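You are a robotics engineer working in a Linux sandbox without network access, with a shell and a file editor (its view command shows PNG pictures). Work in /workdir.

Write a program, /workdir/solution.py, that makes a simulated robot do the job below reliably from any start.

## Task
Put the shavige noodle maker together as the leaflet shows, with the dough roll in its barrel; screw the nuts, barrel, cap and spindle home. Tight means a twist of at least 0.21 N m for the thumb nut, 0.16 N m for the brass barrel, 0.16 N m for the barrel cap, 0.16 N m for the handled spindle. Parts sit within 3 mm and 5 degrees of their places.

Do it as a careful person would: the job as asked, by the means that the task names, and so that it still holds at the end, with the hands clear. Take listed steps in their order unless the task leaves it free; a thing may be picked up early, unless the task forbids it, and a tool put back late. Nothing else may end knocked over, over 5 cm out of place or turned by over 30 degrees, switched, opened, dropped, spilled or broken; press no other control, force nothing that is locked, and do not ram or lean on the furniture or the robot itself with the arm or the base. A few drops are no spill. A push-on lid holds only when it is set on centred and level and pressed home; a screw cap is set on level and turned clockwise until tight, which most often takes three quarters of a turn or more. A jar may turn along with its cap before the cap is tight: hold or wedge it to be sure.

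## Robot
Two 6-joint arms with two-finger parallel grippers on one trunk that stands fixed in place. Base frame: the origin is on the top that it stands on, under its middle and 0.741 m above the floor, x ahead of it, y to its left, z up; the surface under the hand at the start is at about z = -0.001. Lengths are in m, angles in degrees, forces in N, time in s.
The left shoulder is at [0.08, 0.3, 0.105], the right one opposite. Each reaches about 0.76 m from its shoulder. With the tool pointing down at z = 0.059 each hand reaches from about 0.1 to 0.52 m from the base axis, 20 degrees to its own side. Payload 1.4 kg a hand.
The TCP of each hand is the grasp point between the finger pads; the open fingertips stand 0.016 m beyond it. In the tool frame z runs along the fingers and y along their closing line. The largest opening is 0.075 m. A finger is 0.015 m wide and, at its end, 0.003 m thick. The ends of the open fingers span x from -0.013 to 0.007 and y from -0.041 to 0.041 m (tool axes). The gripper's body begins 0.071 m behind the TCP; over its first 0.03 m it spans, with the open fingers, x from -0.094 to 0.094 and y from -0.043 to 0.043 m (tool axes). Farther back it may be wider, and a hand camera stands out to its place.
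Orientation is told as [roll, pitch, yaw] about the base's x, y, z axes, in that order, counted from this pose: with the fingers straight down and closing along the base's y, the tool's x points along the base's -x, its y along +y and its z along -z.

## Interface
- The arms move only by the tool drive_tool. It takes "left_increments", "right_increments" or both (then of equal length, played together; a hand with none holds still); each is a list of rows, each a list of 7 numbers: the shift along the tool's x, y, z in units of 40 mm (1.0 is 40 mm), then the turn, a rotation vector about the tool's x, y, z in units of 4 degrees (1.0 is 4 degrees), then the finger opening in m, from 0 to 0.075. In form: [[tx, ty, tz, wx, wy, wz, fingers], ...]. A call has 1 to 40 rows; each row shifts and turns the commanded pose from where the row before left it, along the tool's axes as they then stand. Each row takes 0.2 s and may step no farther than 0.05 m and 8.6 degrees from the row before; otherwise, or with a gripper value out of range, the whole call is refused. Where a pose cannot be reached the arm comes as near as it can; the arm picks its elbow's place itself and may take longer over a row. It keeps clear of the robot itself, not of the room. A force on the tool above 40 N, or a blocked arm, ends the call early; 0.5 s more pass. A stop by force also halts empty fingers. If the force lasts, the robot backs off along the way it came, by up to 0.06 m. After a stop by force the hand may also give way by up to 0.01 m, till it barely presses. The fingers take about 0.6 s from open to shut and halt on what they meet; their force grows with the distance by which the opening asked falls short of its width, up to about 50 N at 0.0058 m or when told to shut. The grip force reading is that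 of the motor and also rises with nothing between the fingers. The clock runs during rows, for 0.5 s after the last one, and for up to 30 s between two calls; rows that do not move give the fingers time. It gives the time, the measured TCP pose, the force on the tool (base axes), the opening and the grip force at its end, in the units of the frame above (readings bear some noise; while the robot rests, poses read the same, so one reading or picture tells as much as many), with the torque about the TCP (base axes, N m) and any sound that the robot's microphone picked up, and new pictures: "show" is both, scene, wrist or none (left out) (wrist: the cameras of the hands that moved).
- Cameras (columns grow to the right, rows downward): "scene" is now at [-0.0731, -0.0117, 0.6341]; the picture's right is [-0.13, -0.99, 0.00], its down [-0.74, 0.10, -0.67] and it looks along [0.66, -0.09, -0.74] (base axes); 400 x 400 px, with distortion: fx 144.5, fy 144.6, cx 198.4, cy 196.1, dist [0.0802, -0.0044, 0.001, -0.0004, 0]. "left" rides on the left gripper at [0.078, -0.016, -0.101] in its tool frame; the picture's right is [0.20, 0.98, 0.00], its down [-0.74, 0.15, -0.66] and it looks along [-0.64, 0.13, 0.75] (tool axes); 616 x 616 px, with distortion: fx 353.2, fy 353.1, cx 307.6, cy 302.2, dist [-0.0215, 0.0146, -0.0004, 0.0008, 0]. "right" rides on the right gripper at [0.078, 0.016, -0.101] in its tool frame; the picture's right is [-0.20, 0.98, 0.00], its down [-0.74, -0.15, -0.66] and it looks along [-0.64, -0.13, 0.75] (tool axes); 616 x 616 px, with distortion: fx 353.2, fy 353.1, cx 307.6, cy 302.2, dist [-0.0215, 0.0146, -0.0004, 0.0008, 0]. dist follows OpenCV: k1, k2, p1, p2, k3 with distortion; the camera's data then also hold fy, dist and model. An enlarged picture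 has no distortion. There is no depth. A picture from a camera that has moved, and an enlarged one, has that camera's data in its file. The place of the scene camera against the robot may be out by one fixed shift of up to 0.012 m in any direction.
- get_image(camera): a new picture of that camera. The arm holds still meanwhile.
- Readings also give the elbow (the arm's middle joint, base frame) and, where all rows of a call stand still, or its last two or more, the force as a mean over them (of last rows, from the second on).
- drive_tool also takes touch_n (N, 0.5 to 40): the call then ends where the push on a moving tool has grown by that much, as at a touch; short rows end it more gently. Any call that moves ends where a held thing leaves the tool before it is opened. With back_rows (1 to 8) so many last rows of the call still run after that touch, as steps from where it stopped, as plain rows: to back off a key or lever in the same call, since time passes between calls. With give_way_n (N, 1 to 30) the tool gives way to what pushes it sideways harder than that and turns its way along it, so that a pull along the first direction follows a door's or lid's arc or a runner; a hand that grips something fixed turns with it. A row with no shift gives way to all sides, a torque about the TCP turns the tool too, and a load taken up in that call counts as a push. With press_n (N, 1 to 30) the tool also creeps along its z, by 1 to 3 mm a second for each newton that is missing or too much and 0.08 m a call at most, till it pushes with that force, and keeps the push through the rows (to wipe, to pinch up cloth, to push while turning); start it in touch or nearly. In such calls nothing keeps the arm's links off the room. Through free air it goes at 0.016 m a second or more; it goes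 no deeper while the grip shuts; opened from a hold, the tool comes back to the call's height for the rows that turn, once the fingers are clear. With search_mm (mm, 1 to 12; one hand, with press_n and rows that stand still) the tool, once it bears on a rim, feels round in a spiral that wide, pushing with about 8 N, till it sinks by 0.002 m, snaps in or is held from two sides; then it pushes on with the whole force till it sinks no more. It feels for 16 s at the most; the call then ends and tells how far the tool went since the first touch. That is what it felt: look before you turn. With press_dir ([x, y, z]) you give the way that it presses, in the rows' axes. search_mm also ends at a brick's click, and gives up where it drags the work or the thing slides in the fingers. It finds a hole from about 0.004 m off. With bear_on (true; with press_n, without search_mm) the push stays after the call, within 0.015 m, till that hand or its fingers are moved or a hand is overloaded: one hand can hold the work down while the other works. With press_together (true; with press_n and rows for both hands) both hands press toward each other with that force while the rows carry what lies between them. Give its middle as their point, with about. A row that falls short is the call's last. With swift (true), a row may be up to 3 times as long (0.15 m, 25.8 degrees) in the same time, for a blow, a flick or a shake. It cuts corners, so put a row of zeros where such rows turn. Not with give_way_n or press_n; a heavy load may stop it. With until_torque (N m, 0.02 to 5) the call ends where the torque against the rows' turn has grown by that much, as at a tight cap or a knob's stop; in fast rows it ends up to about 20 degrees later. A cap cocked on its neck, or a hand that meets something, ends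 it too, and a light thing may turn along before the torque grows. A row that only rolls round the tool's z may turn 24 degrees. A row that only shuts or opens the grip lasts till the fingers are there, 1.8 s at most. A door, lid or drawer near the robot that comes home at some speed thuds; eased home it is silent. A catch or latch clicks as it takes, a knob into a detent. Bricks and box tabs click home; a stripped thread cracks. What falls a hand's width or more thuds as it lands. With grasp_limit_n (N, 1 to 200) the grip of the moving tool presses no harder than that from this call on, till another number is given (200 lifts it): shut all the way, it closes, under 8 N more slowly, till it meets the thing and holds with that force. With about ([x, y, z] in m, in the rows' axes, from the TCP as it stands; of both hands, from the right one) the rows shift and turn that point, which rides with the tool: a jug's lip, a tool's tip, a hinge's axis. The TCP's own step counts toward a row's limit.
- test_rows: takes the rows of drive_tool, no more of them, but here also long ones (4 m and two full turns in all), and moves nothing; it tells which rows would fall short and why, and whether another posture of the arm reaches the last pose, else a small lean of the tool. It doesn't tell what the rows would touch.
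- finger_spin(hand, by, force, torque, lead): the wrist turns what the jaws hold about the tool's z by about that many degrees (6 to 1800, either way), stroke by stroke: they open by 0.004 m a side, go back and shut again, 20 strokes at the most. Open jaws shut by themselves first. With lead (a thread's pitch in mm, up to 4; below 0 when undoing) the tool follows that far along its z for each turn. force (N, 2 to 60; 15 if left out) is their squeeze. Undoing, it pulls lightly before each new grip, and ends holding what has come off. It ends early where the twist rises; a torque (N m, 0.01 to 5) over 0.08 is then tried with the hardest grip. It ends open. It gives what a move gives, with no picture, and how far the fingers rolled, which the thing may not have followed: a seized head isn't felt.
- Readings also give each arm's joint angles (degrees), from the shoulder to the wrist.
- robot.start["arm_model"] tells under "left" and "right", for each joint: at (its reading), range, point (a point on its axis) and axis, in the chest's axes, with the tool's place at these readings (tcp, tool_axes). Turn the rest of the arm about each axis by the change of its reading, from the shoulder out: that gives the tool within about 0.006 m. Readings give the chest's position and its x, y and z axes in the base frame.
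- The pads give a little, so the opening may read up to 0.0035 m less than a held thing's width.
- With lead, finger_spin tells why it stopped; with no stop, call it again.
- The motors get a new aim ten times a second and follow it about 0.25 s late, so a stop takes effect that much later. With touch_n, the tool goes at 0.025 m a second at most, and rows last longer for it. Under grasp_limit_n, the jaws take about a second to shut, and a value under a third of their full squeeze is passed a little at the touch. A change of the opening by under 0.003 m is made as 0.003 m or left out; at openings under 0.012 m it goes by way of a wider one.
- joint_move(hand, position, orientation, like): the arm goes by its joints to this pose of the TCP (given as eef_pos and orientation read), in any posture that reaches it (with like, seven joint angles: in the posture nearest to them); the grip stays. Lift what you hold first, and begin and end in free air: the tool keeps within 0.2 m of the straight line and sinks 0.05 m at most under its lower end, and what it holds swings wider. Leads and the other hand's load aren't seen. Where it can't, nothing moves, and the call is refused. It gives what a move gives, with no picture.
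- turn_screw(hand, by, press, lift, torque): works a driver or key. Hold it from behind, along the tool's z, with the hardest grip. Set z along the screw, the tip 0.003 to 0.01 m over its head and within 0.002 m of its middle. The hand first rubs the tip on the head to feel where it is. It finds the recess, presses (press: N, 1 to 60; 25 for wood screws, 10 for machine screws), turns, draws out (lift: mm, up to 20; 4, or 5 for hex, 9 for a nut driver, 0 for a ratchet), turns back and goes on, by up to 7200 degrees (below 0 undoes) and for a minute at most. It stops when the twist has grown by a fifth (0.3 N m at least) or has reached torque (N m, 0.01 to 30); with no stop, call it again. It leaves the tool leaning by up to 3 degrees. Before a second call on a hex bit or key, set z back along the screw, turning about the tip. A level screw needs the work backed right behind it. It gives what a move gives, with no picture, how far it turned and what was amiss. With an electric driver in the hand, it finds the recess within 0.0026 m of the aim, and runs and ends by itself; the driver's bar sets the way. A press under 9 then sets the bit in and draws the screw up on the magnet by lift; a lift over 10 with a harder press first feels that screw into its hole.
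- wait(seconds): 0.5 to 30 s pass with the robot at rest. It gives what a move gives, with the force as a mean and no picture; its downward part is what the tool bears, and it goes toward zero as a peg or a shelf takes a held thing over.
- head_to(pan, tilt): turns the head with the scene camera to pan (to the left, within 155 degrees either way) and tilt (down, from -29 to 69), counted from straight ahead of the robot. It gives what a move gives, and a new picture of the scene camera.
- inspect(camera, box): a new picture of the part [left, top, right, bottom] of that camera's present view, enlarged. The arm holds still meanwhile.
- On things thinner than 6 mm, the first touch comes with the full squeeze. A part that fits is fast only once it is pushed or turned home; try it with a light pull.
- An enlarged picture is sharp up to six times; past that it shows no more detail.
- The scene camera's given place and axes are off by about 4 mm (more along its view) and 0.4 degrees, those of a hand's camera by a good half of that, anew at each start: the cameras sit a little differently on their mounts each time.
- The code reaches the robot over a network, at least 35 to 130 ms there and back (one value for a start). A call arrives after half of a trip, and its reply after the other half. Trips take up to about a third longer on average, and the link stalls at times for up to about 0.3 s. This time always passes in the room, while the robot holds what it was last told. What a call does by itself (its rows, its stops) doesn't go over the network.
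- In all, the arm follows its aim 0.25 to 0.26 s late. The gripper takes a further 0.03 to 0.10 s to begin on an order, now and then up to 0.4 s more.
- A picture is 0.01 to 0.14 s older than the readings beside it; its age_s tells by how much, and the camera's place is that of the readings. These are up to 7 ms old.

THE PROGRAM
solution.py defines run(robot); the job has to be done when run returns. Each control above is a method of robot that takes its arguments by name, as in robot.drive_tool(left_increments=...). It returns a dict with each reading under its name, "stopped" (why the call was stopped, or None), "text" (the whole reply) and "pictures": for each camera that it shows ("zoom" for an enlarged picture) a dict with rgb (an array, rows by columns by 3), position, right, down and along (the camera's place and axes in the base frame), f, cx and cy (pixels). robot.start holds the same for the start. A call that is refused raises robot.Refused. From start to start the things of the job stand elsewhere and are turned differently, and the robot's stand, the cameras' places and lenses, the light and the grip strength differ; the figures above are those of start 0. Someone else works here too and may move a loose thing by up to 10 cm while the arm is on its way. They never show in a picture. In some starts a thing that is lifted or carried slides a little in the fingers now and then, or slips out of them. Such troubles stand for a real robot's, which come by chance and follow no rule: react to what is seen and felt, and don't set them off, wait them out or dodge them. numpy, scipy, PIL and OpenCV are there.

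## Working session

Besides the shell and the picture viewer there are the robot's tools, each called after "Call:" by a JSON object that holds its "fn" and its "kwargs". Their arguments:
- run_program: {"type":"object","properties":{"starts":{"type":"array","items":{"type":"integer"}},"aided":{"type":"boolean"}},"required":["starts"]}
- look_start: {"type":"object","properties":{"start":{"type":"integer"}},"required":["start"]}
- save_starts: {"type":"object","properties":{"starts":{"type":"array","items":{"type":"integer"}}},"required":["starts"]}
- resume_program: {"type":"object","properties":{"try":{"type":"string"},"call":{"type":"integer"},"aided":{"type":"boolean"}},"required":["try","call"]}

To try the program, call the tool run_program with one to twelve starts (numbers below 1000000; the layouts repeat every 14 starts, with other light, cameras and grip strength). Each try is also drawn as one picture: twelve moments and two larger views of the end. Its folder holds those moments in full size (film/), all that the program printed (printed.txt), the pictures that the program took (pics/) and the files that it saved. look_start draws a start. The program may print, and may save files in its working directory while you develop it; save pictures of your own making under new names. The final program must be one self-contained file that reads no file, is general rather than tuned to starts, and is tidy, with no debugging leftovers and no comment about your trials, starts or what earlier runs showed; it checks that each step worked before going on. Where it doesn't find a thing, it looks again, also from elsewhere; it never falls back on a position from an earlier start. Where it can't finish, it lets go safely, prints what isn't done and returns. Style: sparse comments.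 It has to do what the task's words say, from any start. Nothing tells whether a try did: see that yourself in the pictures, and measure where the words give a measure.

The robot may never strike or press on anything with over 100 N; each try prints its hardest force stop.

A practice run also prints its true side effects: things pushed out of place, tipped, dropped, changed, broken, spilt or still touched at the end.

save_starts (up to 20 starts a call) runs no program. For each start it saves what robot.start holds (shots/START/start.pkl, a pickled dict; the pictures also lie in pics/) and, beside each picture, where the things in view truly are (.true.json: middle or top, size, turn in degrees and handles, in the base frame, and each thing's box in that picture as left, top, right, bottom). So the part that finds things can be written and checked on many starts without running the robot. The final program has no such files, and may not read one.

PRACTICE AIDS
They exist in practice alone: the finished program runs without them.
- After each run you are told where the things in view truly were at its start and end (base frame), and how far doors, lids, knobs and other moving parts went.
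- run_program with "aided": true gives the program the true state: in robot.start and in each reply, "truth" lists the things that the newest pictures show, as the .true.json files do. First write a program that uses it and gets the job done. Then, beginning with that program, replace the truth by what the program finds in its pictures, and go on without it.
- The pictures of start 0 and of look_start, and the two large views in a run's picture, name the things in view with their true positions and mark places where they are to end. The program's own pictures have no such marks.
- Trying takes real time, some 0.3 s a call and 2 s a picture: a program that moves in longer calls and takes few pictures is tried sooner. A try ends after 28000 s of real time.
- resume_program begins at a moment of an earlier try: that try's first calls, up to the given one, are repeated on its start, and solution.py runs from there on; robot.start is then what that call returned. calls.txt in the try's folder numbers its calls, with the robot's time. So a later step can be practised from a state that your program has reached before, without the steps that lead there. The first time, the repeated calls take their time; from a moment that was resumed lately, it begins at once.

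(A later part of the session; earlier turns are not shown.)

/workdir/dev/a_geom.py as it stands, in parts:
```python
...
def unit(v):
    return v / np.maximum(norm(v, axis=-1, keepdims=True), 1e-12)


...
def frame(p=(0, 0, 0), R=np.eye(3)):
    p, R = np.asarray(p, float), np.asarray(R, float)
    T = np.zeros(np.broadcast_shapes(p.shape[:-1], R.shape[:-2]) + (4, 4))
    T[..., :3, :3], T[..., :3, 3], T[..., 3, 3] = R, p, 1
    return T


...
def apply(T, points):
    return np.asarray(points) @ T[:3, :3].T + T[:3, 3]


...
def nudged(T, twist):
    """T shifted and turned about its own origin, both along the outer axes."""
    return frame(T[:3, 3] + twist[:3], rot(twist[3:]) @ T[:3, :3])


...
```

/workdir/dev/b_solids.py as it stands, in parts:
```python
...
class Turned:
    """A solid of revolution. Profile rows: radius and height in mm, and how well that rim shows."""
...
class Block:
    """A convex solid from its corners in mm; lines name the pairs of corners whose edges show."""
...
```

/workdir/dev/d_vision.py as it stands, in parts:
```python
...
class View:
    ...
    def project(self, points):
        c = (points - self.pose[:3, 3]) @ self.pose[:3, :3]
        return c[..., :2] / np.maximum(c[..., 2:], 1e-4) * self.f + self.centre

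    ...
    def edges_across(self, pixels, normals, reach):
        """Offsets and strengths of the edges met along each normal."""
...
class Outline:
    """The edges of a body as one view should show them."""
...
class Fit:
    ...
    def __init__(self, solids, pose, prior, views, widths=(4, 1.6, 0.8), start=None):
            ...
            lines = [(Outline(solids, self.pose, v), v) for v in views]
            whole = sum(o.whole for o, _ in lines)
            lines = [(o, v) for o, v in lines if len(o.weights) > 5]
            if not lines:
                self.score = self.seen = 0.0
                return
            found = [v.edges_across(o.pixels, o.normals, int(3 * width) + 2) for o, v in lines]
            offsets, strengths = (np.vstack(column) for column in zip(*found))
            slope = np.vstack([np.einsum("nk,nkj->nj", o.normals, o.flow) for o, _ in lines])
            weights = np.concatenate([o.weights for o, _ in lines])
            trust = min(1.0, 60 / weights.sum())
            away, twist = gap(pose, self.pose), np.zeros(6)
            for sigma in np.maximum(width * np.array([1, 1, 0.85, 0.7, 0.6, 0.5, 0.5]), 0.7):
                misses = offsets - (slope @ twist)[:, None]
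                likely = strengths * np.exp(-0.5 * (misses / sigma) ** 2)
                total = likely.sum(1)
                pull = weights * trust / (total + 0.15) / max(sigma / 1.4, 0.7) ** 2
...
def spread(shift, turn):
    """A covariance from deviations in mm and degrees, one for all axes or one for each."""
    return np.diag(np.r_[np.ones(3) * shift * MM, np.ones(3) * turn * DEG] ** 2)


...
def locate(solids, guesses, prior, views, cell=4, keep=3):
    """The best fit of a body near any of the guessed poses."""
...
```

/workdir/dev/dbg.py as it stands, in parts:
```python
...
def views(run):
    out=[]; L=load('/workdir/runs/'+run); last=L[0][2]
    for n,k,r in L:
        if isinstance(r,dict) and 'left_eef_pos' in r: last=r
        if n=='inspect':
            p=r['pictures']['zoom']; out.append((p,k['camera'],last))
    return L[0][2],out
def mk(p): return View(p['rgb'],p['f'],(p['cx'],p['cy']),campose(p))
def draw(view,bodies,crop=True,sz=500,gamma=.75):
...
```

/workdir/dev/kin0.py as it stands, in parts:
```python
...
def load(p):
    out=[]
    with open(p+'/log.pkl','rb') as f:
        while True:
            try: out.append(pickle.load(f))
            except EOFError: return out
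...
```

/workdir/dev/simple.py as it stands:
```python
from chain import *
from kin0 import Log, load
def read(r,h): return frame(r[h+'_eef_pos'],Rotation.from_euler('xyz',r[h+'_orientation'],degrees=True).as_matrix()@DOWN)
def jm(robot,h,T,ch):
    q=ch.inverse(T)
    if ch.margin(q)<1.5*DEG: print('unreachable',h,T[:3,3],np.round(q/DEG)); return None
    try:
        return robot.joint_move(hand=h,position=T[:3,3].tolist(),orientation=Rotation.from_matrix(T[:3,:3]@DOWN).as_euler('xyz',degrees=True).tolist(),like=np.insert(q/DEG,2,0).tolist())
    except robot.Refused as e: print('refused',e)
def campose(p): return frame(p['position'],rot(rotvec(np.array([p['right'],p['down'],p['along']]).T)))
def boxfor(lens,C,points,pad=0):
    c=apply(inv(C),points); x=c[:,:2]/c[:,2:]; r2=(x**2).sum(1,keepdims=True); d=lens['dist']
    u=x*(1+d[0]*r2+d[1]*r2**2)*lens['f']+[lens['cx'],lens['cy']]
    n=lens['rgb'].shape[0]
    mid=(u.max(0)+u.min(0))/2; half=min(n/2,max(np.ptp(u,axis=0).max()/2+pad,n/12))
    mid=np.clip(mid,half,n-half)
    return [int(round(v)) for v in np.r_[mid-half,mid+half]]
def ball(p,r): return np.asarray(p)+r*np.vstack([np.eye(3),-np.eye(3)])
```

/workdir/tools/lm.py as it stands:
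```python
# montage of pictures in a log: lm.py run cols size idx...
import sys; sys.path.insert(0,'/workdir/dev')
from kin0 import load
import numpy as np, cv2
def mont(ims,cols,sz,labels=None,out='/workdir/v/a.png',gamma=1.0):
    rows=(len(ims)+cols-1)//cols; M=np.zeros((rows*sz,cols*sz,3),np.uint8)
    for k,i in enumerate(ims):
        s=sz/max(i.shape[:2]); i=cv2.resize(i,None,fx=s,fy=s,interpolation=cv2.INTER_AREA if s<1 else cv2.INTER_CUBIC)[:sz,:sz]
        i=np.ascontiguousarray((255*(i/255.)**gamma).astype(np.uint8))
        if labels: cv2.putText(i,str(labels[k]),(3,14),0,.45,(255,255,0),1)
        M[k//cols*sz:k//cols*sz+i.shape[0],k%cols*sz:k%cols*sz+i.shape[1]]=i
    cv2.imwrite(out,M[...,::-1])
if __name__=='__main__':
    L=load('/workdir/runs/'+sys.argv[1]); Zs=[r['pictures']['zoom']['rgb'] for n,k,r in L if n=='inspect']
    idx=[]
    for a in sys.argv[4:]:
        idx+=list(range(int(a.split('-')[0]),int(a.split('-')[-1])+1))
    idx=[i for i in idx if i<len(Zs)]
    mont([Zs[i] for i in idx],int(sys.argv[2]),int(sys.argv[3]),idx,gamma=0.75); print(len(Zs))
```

View /workdir/v/a.png

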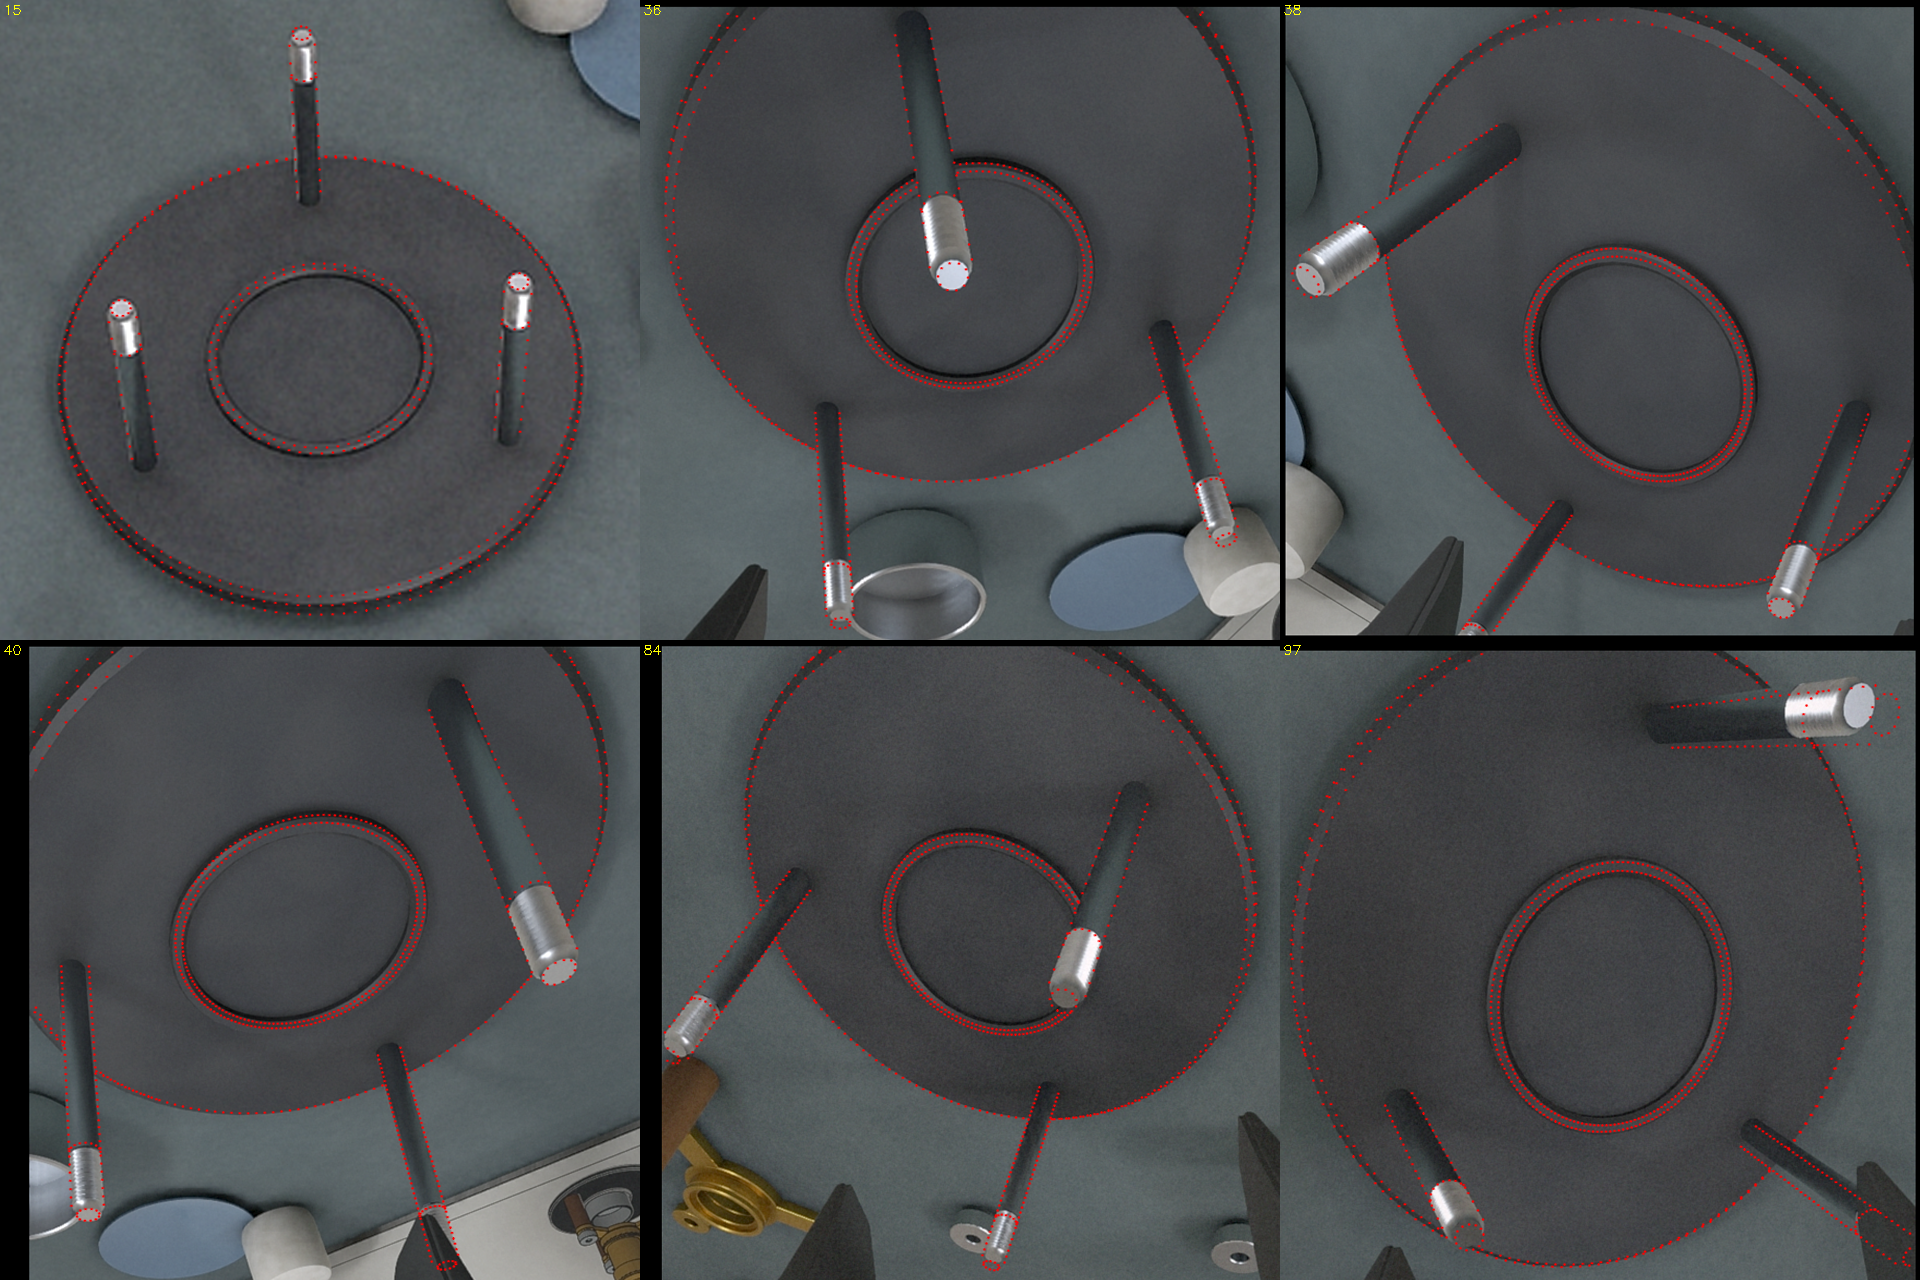

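```bash
cd /workdir
cat > dev/refine.py <<'E'
from dbg import *
from scipy.spatial import cKDTree
def refine(make,P,items,sigmas=(3,2,2,1.5,1.2,1,.8,.8,.8),prior=1.0,pose_prior=spread(20,5)):
    """items: [[view,pose]]"""
    keys=list(P); n=len(keys); P0=dict(P)
    for sg in sigmas:
        S=make(**P); Sd=[make(**{**P,k:P[k]+1e-4}) for k in keys]
        H=np.eye(n)/prior**2; g=np.array([P0[k]-P[k] for k in keys])/prior**2; keep=[]; sc=[]
        for it in items:
            v,T=it; o=Outline(S,T,v,3); Jp=[]
            for s in Sd:
                o2=Outline(s,T,v,3); d,i=cKDTree(o2.pixels).query(o.pixels)
                Jp.append(((o2.pixels[i]-o.pixels)*o.normals).sum(1)/1e-4*(d<0.01))
            Jp=np.array(Jp).T; J=np.einsum('nk,nkj->nj',o.normals,o.flow)
            off,st=v.edges_across(o.pixels,o.normals,int(3*sg)+2)
            l=st*np.exp(-.5*(off/sg)**2); tot=l.sum(1); m=(l*off).sum(1)/(tot+1e-9); w=o.weights*tot/(tot+.15)/sg**2*0.3
            sc.append(np.average((st*np.exp(-.5*(off/1.3)**2)).max(1),weights=o.weights))
            A=np.linalg.inv(J.T@(J*w[:,None])+inv(pose_prior)); B=J.T@(Jp*w[:,None]); a=J.T@(w*m)
            H+=Jp.T@(Jp*w[:,None])-B.T@A@B; g+=Jp.T@(w*m)-B.T@A@a; keep.append((A,B,a))
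        d=np.linalg.solve(H,g)
        for k,x in zip(keys,d): P[k]+=x
        for it,(A,B,a) in zip(items,keep): it[1]=nudged(it[1],A@(a-B@d))
    print('score %.2f'%np.mean(sc),' '.join('%s=%.2f(%.2f)'%(k,P[k],s) for k,s in zip(keys,np.sqrt(np.diag(inv(H))))))
    return P
def profile_image(items,rr,zz,at=np.eye(4),solids=None,res=.1):
    r=np.arange(*rr,res)*MM; z=np.arange(*zz,res)[::-1]*MM; R,Zz=np.meshgrid(r,z); acc=np.zeros(R.shape); n=0
    for v,T in items:
        for a in np.arange(0,360,6)*DEG:
            u=v.project(apply(T@at,np.stack([R*np.cos(a),R*np.sin(a),Zz],-1))); u2=v.project(apply(T@at,np.stack([R*np.cos(a+1e-4),R*np.sin(a+1e-4),Zz],-1)))
            t=unit(u2-u); gx,gy=(cv2.remap(g,u.astype(np.float32),None,cv2.INTER_LINEAR) for g in (v.gx,v.gy))
            ac=norm(gx*t[...,1:]-gy*t[...,:1],axis=2); al=norm(gx*t[...,:1]+gy*t[...,1:],axis=2)
            p=np.maximum(ac-4*al,0); acc+=p/(p+10*v.grain)
    im=np.repeat((255*(acc/acc.max())**1.5).astype(np.uint8)[...,None],3,2)
    for x in range(int(np.ceil(rr[0]/5))*5,int(rr[1]),5): im[::4,int((x-rr[0])/res)]=(0,90,200); cv2.putText(im,str(x),(int((x-rr[0])/res),im.shape[0]-3),0,.35,(0,255,255))
    for x in range(int(np.ceil(zz[0]/5))*5,int(zz[1]),5): y=len(z)-1-int(round((x-zz[0])/res)); im[y,::4]=(0,90,200); cv2.putText(im,str(x),(0,y),0,.35,(0,255,255))
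    for s in solids or []:
        for a,b in zip(s.r,s.z): cv2.circle(im,(int((a/MM-rr[0])/res),len(z)-1-int((b/MM-zz[0])/res)),1,(255,0,0),-1)
    return im
E
cat > /tmp/a.py <<'E'
import sys; sys.path.insert(0,'/workdir/dev')
from refine import *
import pickle
s,V=views('006_start0')
res=pickle.load(open('/tmp/base.pkl','rb'))
def base(h1,h,rc,r1,r2,r3,hr,R,rs,zt,rt,zc,rtop):
    ST=[T @ frame((R*MM, 0, 0)) for T in THIRDS]
    return [Turned([(0, 0, 0), (85, 0, .5), (85, h1, 1), (rc, h, .5), (0, h, 0)]),
             Turned([(r1, h+.05, .5), (r2, h+.05, .5), (r2, hr, .5), (r3, hr, .5)], flank=0)]+ [Turned([(0, h+.05, 0), (rs, h+.05, .5), (rs, zt, 0), (0, zt, 0)], T, .7) for T in ST]+ [Turned([(0, zt, 0), (rt, zt, 3), (rt, zc, 0), (rtop, 95, 3), (0, 95, 0)], T, 3) for T in ST]
items=[[mk(V[i][0]),T] for i,T,sc in res[1::2] if sc>.5]
P=refine(base,dict(h1=4.5,h=6,rc=83.5,r1=32.5,r2=36,r3=34,hr=9,R=66,rs=3.8,zt=77,rt=4,zc=93,rtop=2.8),items,sigmas=(4,3,3,2,2,1.5,1.5,1.2,1,1,.8,.8,.8))
S=base(**P)
ims=[profile_image(items[:10],(26,42),(0,16),solids=S[1:2],res=.05),profile_image(items[:10],(74,90),(-4,12),solids=S[:1],res=.05),profile_image(items[:10],(0,10),(72,98),at=frame((P['R']*MM,0,0)),solids=S[-1:],res=.06),draw(items[0][0],[(S,items[0][1])])]
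T={t['name']:t for t in s['truth']}
out={}
for kind,name,idx in (('leg',None,(17,18,19)),('collar','three-armed collar',(26,27,28)),('nut',None,(29,30,31)),('cup','steel catch cup',(59,60,61)),('sieve','noodle sieve',(62,63,64)),('piston','teak piston',(68,69,70)),('cap','barrel cap',(77,)),('barrel','brass barrel',(74,75,76))):
    c={'leg':[.177,.008],'nut':[.19,.081]}.get(kind) or T[name]['centre'][:2]
    G=[frame([*c,0.001])]
    if kind=='collar': G=[frame([*c,0.001],rot(Z*170*DEG))@frame((-.0165,0,0))]
    if kind=='barrel': G=[frame([*c,0.028],rot(Z*a*DEG)@rot(Y*95*DEG))@frame((0,0,-.0375)) for a in (-151,-140,-160,-130)]
    out[kind]=[]
    for i in idx:
        v=mk(V[i][0]); f=locate(SHAPES[kind],G,spread(6,2),[v],cell=8,keep=6); print(kind,i,'%.2f'%f.score,gap(G[0],f.pose)/U); out[kind].append((i,f.pose))
        if i==idx[0]: ims.append(draw(v,[(SHAPES[kind],f.pose)]))
mont(ims,4,480); pickle.dump(out,open('/tmp/parts.pkl','wb'))
E
python3 /tmp/a.py
```

```text
score 0.79 h1=9.65(0.05) h=10.52(0.05) rc=84.67(0.03) r1=32.50(1.00) r2=36.00(1.00) r3=34.00(1.00) hr=9.00(1.00) R=66.14(0.01) rs=3.93(0.01) zt=77.45(0.03) rt=3.99(0.01) zc=92.98(1.00) rtop=3.01(0.01)
leg 17 0.77 [ 0.21 -0.28 -1.86 -0.21  0.69  0.  ]
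leg 18 0.75 [ 3.84 -1.64 -0.38 -1.07  0.33 -0.  ]
leg 19 0.79 [-1.85  0.96 -2.62  0.42  1.32  0.  ]
collar 26 0.73 [ 2.24  0.31 -6.05 -0.12 -0.19  2.14]
collar 27 0.67 [ 4.43  1.81 -4.25 -0.27 -0.33  1.93]
collar 28 0.65 [-0.35  0.62 -6.14  0.63  0.69  2.14]
nut 29 0.85 [-1.79  5.25  4.32  0.27  0.29 -0.  ]
nut 30 0.86 [-2.34  1.11  3.24 -0.91  0.37 -0.  ]
nut 31 0.82 [ 0.22  8.24  1.11  0.43  1.48 -0.  ]
cup 59 0.84 [ 0.65 -1.32 -2.97 -1.63  0.54  0.  ]
cup 60 0.57 [-1.41 -0.86 -4.09 -0.79 -0.71 -0.  ]
cup 61 0.78 [ 3.49  0.31 -1.47 -2.21  0.96 -0.  ]
sieve 62 0.81 [-4.69  4.39 -1.08 -1.31  2.15 -0.  ]
sieve 63 0.85 [-5.46  4.48 -3.58 -1.71  1.56  0.  ]
sieve 64 0.81 [-1.12  4.24 -0.25 -1.41  2.87 -0.  ]
piston 68 0.73 [-3.26  0.06 -1.77 -1.75  1.25 -0.  ]
piston 69 0.71 [-3.84  0.54 -4.31 -1.66  0.47 -0.  ]
piston 70 0.72 [-0.49  2.09 -1.02 -2.09  1.98 -0.  ]
cap 77 0.37 [ 3.82 -1.76 -0.61  0.34 -1.14 -0.  ]
barrel 74 0.54 [-2.42  5.11 -4.87 -1.66  2.54  2.56]
barrel 75 0.70 [-1.53  5.55 -6.48 -1.39  2.08  2.4 ]
barrel 76 0.61 [ 0.37  3.2  -4.56 -1.98  3.18  2.07]
```

View /workdir/v/a.png

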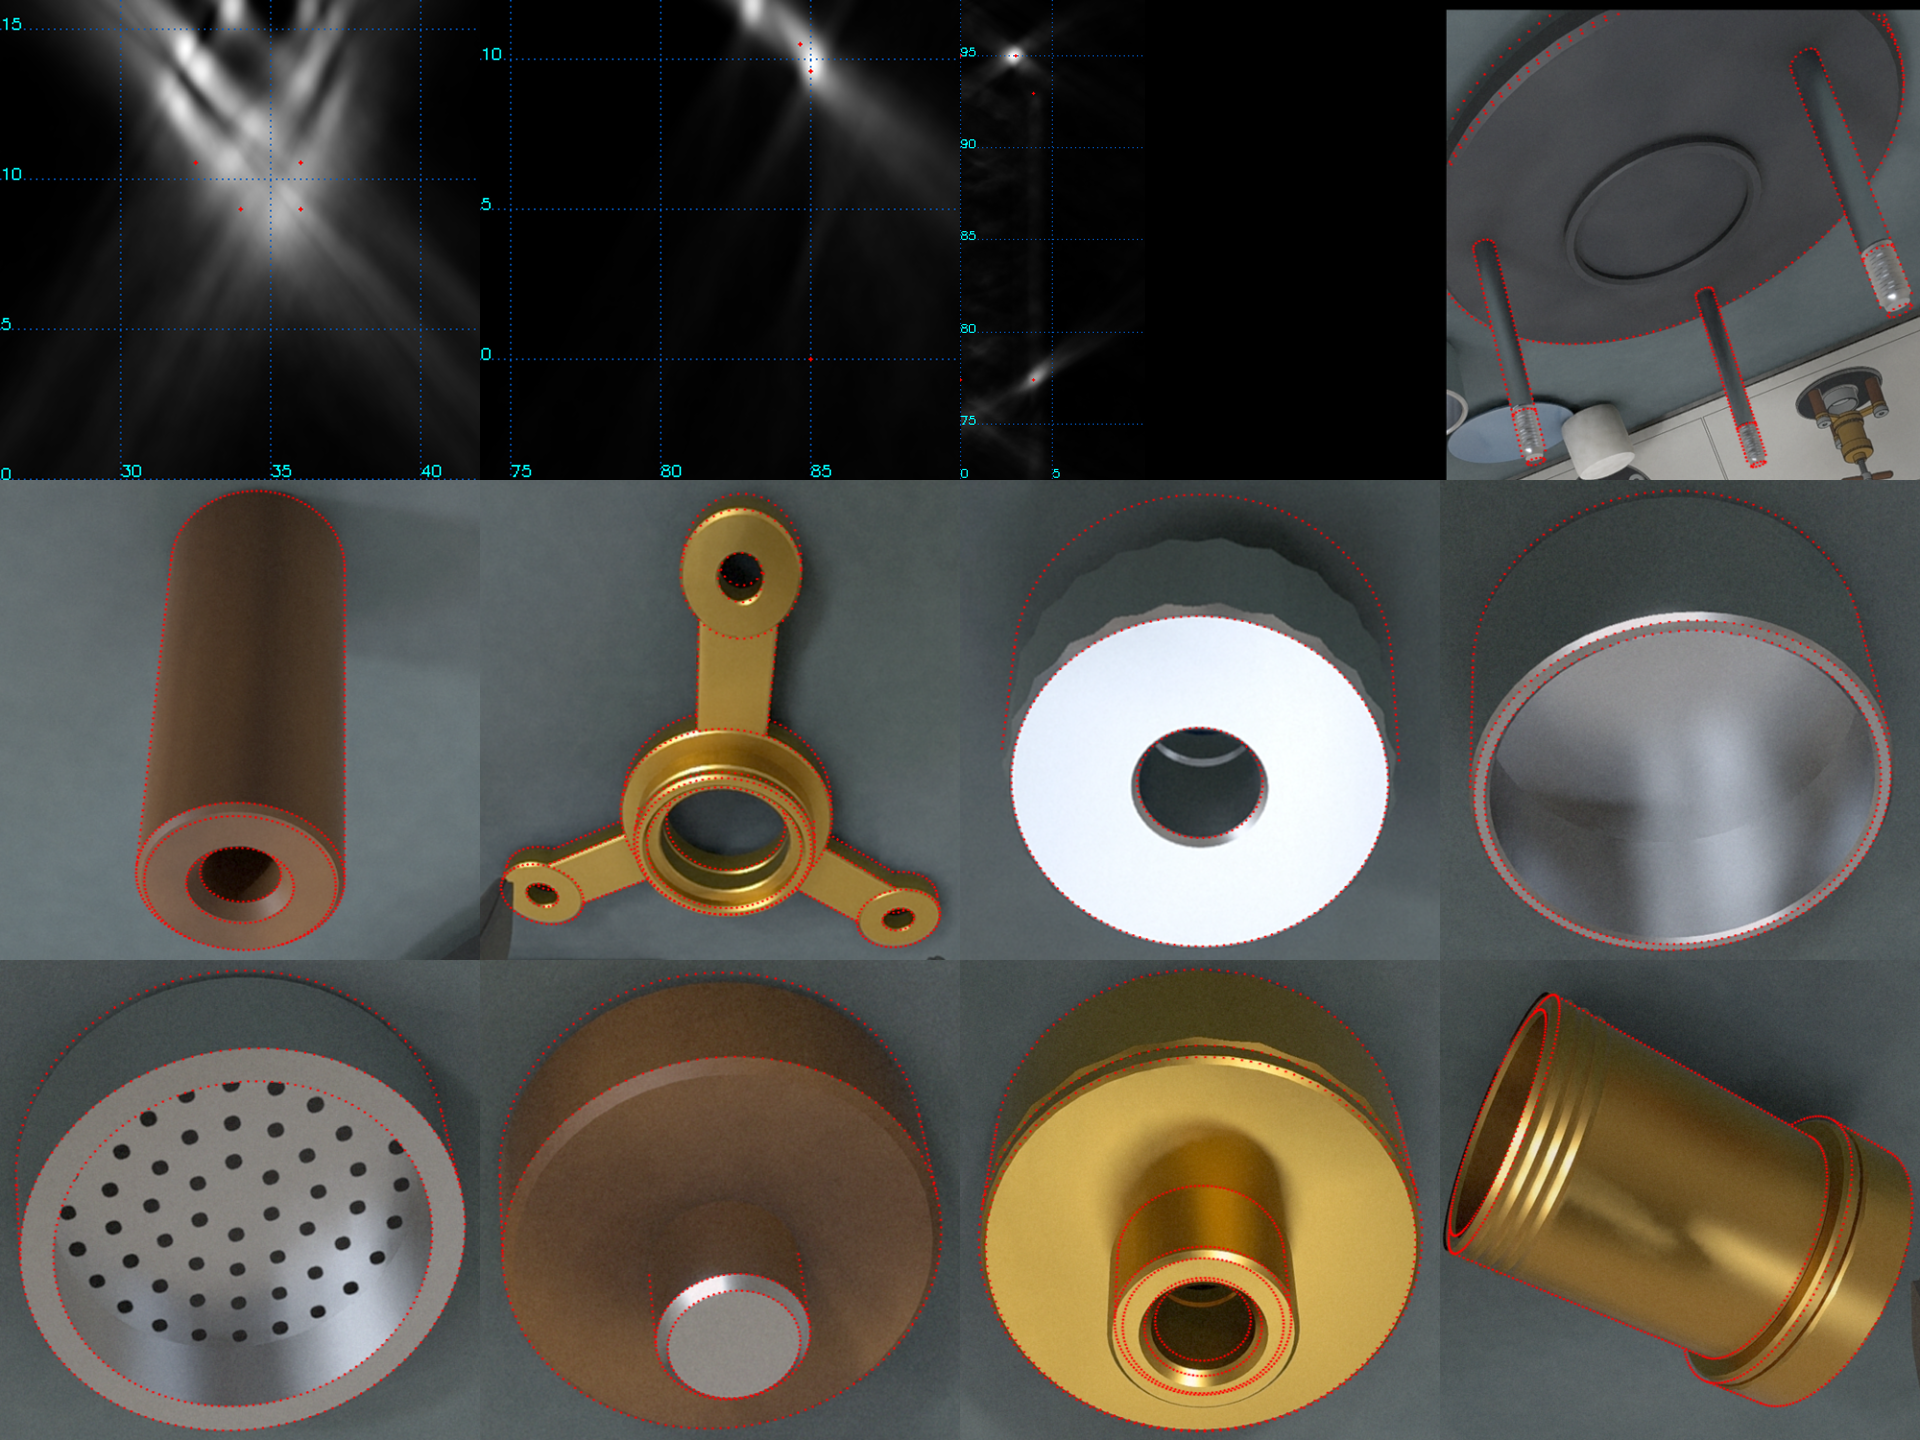

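```bash
cd /workdir; cat > /tmp/a.py <<'E'
import sys; sys.path.insert(0,'/workdir/dev')
from refine import *
import pickle
s,V=views('006_start0')
res=pickle.load(open('/tmp/base.pkl','rb'))
def base(z0,h1,h,rc,r1,z1,r2,r3,hr,rs,zt,rtop,Ro):
    ST=STUDS
    return [Turned([(0, z0, 0), (Ro, z0, .5), (Ro, h1, 1), (rc, h, .5), (0, h, 0)]),
             Turned([(r1, h+.05, .5), (r2, h+.05, .5), (r2, hr, .5), (r3, hr, .5),(r1,z1,.5)], flank=0)]+ [Turned([(0, h+.05, 0), (rs, h+.05, .5), (rs, zt, 0), (0, zt, 0)], T, .7) for T in ST]+ [Turned([(0, zt, 0), (4, zt, 3), (4, 93, 0), (rtop, 95, 3), (0, 95, 0)], T, 3) for T in ST]
items=[[mk(V[i][0]),T] for i,T,sc in res[1:] if sc>.5]
P=dict(z0=1,h1=10,h=12,rc=83,r1=32,z1=14,r2=35.5,r3=33.5,hr=16,rs=3.9,zt=77.5,rtop=3,Ro=85)
for it in items: it[1]=locate(base(**P),[it[1]],spread(3,1),[it[0]]).pose
P=refine(base,P,items,sigmas=(2,1.5,1.5,1.2,1,1,.8,.8,.8))
S=base(**P)
ims=[profile_image(items[:10],(26,42),(6,22),solids=S[1:2],res=.05),profile_image(items[:20],(74,90),(-2,14),solids=S[:1],res=.05)]
out=pickle.load(open('/tmp/parts.pkl','rb'))
def go(kind,make,P,rr,zz,res=.08,**k):
    items=[[mk(V[i][0]),T] for i,T in out[kind]]
    for it in items: it[1]=locate(make(**P),[it[1]],spread(3,1),[it[0]],cell=6).pose
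    print(kind,end=' '); P=refine(make,P,items,sigmas=(5,4,3,3,2,2,1.5,1.2,1,1),**k); S=make(**P)
    if rr: ims.append(profile_image(items,rr,zz,solids=S[:1],res=res))
    return S,items
go('leg',lambda z0,z1,r1,r2,r3,z3:[Turned([(4.7, z0, 0), (12, z0, 1), (12, z1, .5), (r1, 60, .5), (r2, 60, .5), (r3, z3, 1)])],dict(z0=1,z1=59,r1=11,r2=6.2,r3=4.7,z3=58),None,None)
S,it=go('nut',lambda z0,r1,z1,r2,r3,z3:[Turned([(4.3, z0, 0), (r1, z0, .3), (r1, z1, .3), (13, 16, 1), (r2, 16, 1), (r3, z3, 1)], flank=.2)],dict(z0=5,r1=13.8,z1=15,r2=4.8,r3=4.2,z3=15.4),None,None); ims.append(draw(it[1][0],[(S,it[1][1])]))
go('cup',lambda z0,z1,r2,r3,z3,zb,r0:[Turned([(0, z0, 0), (r0, z0, .5), (r0, z1, 1), (30.4, 30, 1), (r2, 30, 1), (r3, z3, 1),(r3, zb, .3), (0, zb, 0)], flank=.3)],dict(z0=1,z1=29.3,r2=29.1,r3=28.5,z3=29.3,zb=2.5,r0=31),None,None)
go('sieve',lambda z0,r1,zb:[Turned([(0, z0, 0), (20.5, z0, .4), (20.5, 12, 1), (r1, 12, .5), (r1, zb, .3), (0, zb, 0)], flank=.2)],dict(z0=1,r1=17.5,zb=2.5),None,None)
S,it=go('piston',lambda z0,z1,r2,z2,r3,z3,r4:[Turned([(0, z0, 0), (20.5, z0, 1), (20.5, z1, 1), (r2, z2, 1), (0, z2, 0)]),Turned([(0, z2+.1, 0), (r3, z2+.1, 1), (r3, z3, 1), (r4, 25.5, 1), (0, 25.5, 0)], flank=.2)],dict(z0=1.5,z1=13,r2=19.5,z2=14,r3=7,z3=24.5,r4=6),None,None)
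S,it=go('cap',lambda z0,z1,r2,z2,r3,z3,r4,z4,r5,r6,r7,z7:[Turned([(26, z0, .5), (29.3, z0, 1), (29.3, z1, .5),(r2,z1+.5,0), (r2, z2, .7),(r3,z3,1), (r4, z3, .2), (r4, z4, .5), (r5, 41, 1), (r6, 41, .5),(r7, z7, 1), (r7, 20, 0), (26, 20, 0)])],dict(z0=1,z1=21,r2=28.9,z2=24,r3=28,z3=25,r4=12,z4=40,r5=11,r6=8,r7=6.5,z7=39.5),None,None); ims.append(draw(it[0][0],[(S,it[0][1])]))
S,it=go('barrel',lambda z1,r1,r2,z2,r3,z3,r4,r5,z0:[Turned([(26, z0, .5), (29.3, z0, 1), (29.3, z1, .5),(r1,z1+.5,0),(r1,z3,.5), (r2, z2, .5), (r2, 73, 0), (r4, 75, 1),(r5,75,1),(r3,74,1),(r3, 12, 0), (26, 12, 0)])],dict(z0=0.5,z1=13,r1=28.9,z3=16,r2=24.6,z2=18,r3=21.5,r4=24,r5=22.5),(15,35),(-3,78),res=.12)
ims[-1:]=[profile_image(it,(15,35),(-2,22),solids=S,res=.06),profile_image(it,(15,35),(58,78),solids=S,res=.06)]
S,it=go('collar',lambda z0,r0,z1,r1,r2,r3,r4,zl,rh,ze,w,za,re:[Turned([(r4, 0, 0), (r0, z0, 1), (r0, z1, 1), (r1, z1, 0), (r1, 19, .5), (r2, 20, .5), (r3, 20, .5),(r3, zl, 0), (r4, zl, .5)])]+ [Turned([(rh, z0, .5), (re, z0, 1), (re, ze, 1), (rh, ze, 2)], T) for T in STUDS]+ [Block(box((28, 57), (-w, w), (z0, za)), T, [(0, 4), (1, 5), (2, 6), (3, 7)]) for T in THIRDS],dict(z0=1,r0=30,z1=8,r1=25,r2=24,r3=21.3,r4=18,zl=8,rh=5,ze=8,w=9,za=7,re=13),(14,34),(-2,22),res=.06)
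ims.append(profile_image(it,(0,16),(-3,12),at=STUDS[0],solids=S[1:2],res=.05))
mont(ims,4,420)
E
python3 /tmp/a.py
```

```text
score 0.78 z0=1.61(0.09) h1=9.85(0.03) h=11.96(0.03) rc=82.91(0.01) r1=32.17(0.01) z1=14.34(0.03) r2=36.23(0.01) r3=33.64(0.01) hr=15.86(0.03) rs=3.95(0.01) zt=77.51(0.02) rtop=3.00(0.01) Ro=84.87(0.01)
leg score 0.88 z0=-0.33(0.13) z1=59.25(0.04) r1=11.35(0.03) r2=6.14(0.04) r3=4.65(0.03) z3=58.45(0.04)
nut score 0.89 z0=5.76(0.06) r1=13.43(0.03) z1=15.20(0.05) r2=4.75(0.01) r3=4.32(0.02) z3=15.37(0.03)
cup score 0.79 z0=1.79(0.06) z1=29.19(0.03) r2=28.97(0.02) r3=28.32(0.02) z3=29.17(0.03) zb=2.69(0.21) r0=31.06(0.02)
sieve score 0.83 z0=1.11(0.05) r1=17.49(0.02) zb=3.02(0.07)
piston score 0.74 z0=1.58(0.04) z1=13.01(0.03) r2=19.55(0.02) z2=14.08(0.03) r3=6.94(0.01) z3=24.41(0.03) r4=5.96(0.02)
cap score 0.81 z0=1.07(0.19) z1=20.53(0.16) r2=28.86(0.05) z2=24.03(0.09) r3=28.24(0.04) z3=25.08(0.08) r4=11.95(0.03) z4=40.17(0.07) r5=11.30(0.03) r6=8.04(0.03) r7=6.67(0.03) z7=39.15(0.06)
barrel score 0.71 z0=-0.05(0.10) z1=12.36(0.09) r1=28.00(0.05) z3=15.76(0.08) r2=24.51(0.03) z2=16.24(0.08) r3=21.51(0.04) r4=24.02(0.04) r5=22.55(0.04)
collar score 0.79 z0=1.03(0.07) r0=29.62(0.04) z1=8.74(0.09) r1=24.58(0.06) r2=24.36(0.06) r3=21.21(0.06) r4=18.14(0.27) zl=7.80(0.28) rh=4.81(0.03) ze=7.91(0.06) w=8.73(0.04) za=7.78(0.07) re=12.87(0.03)
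```

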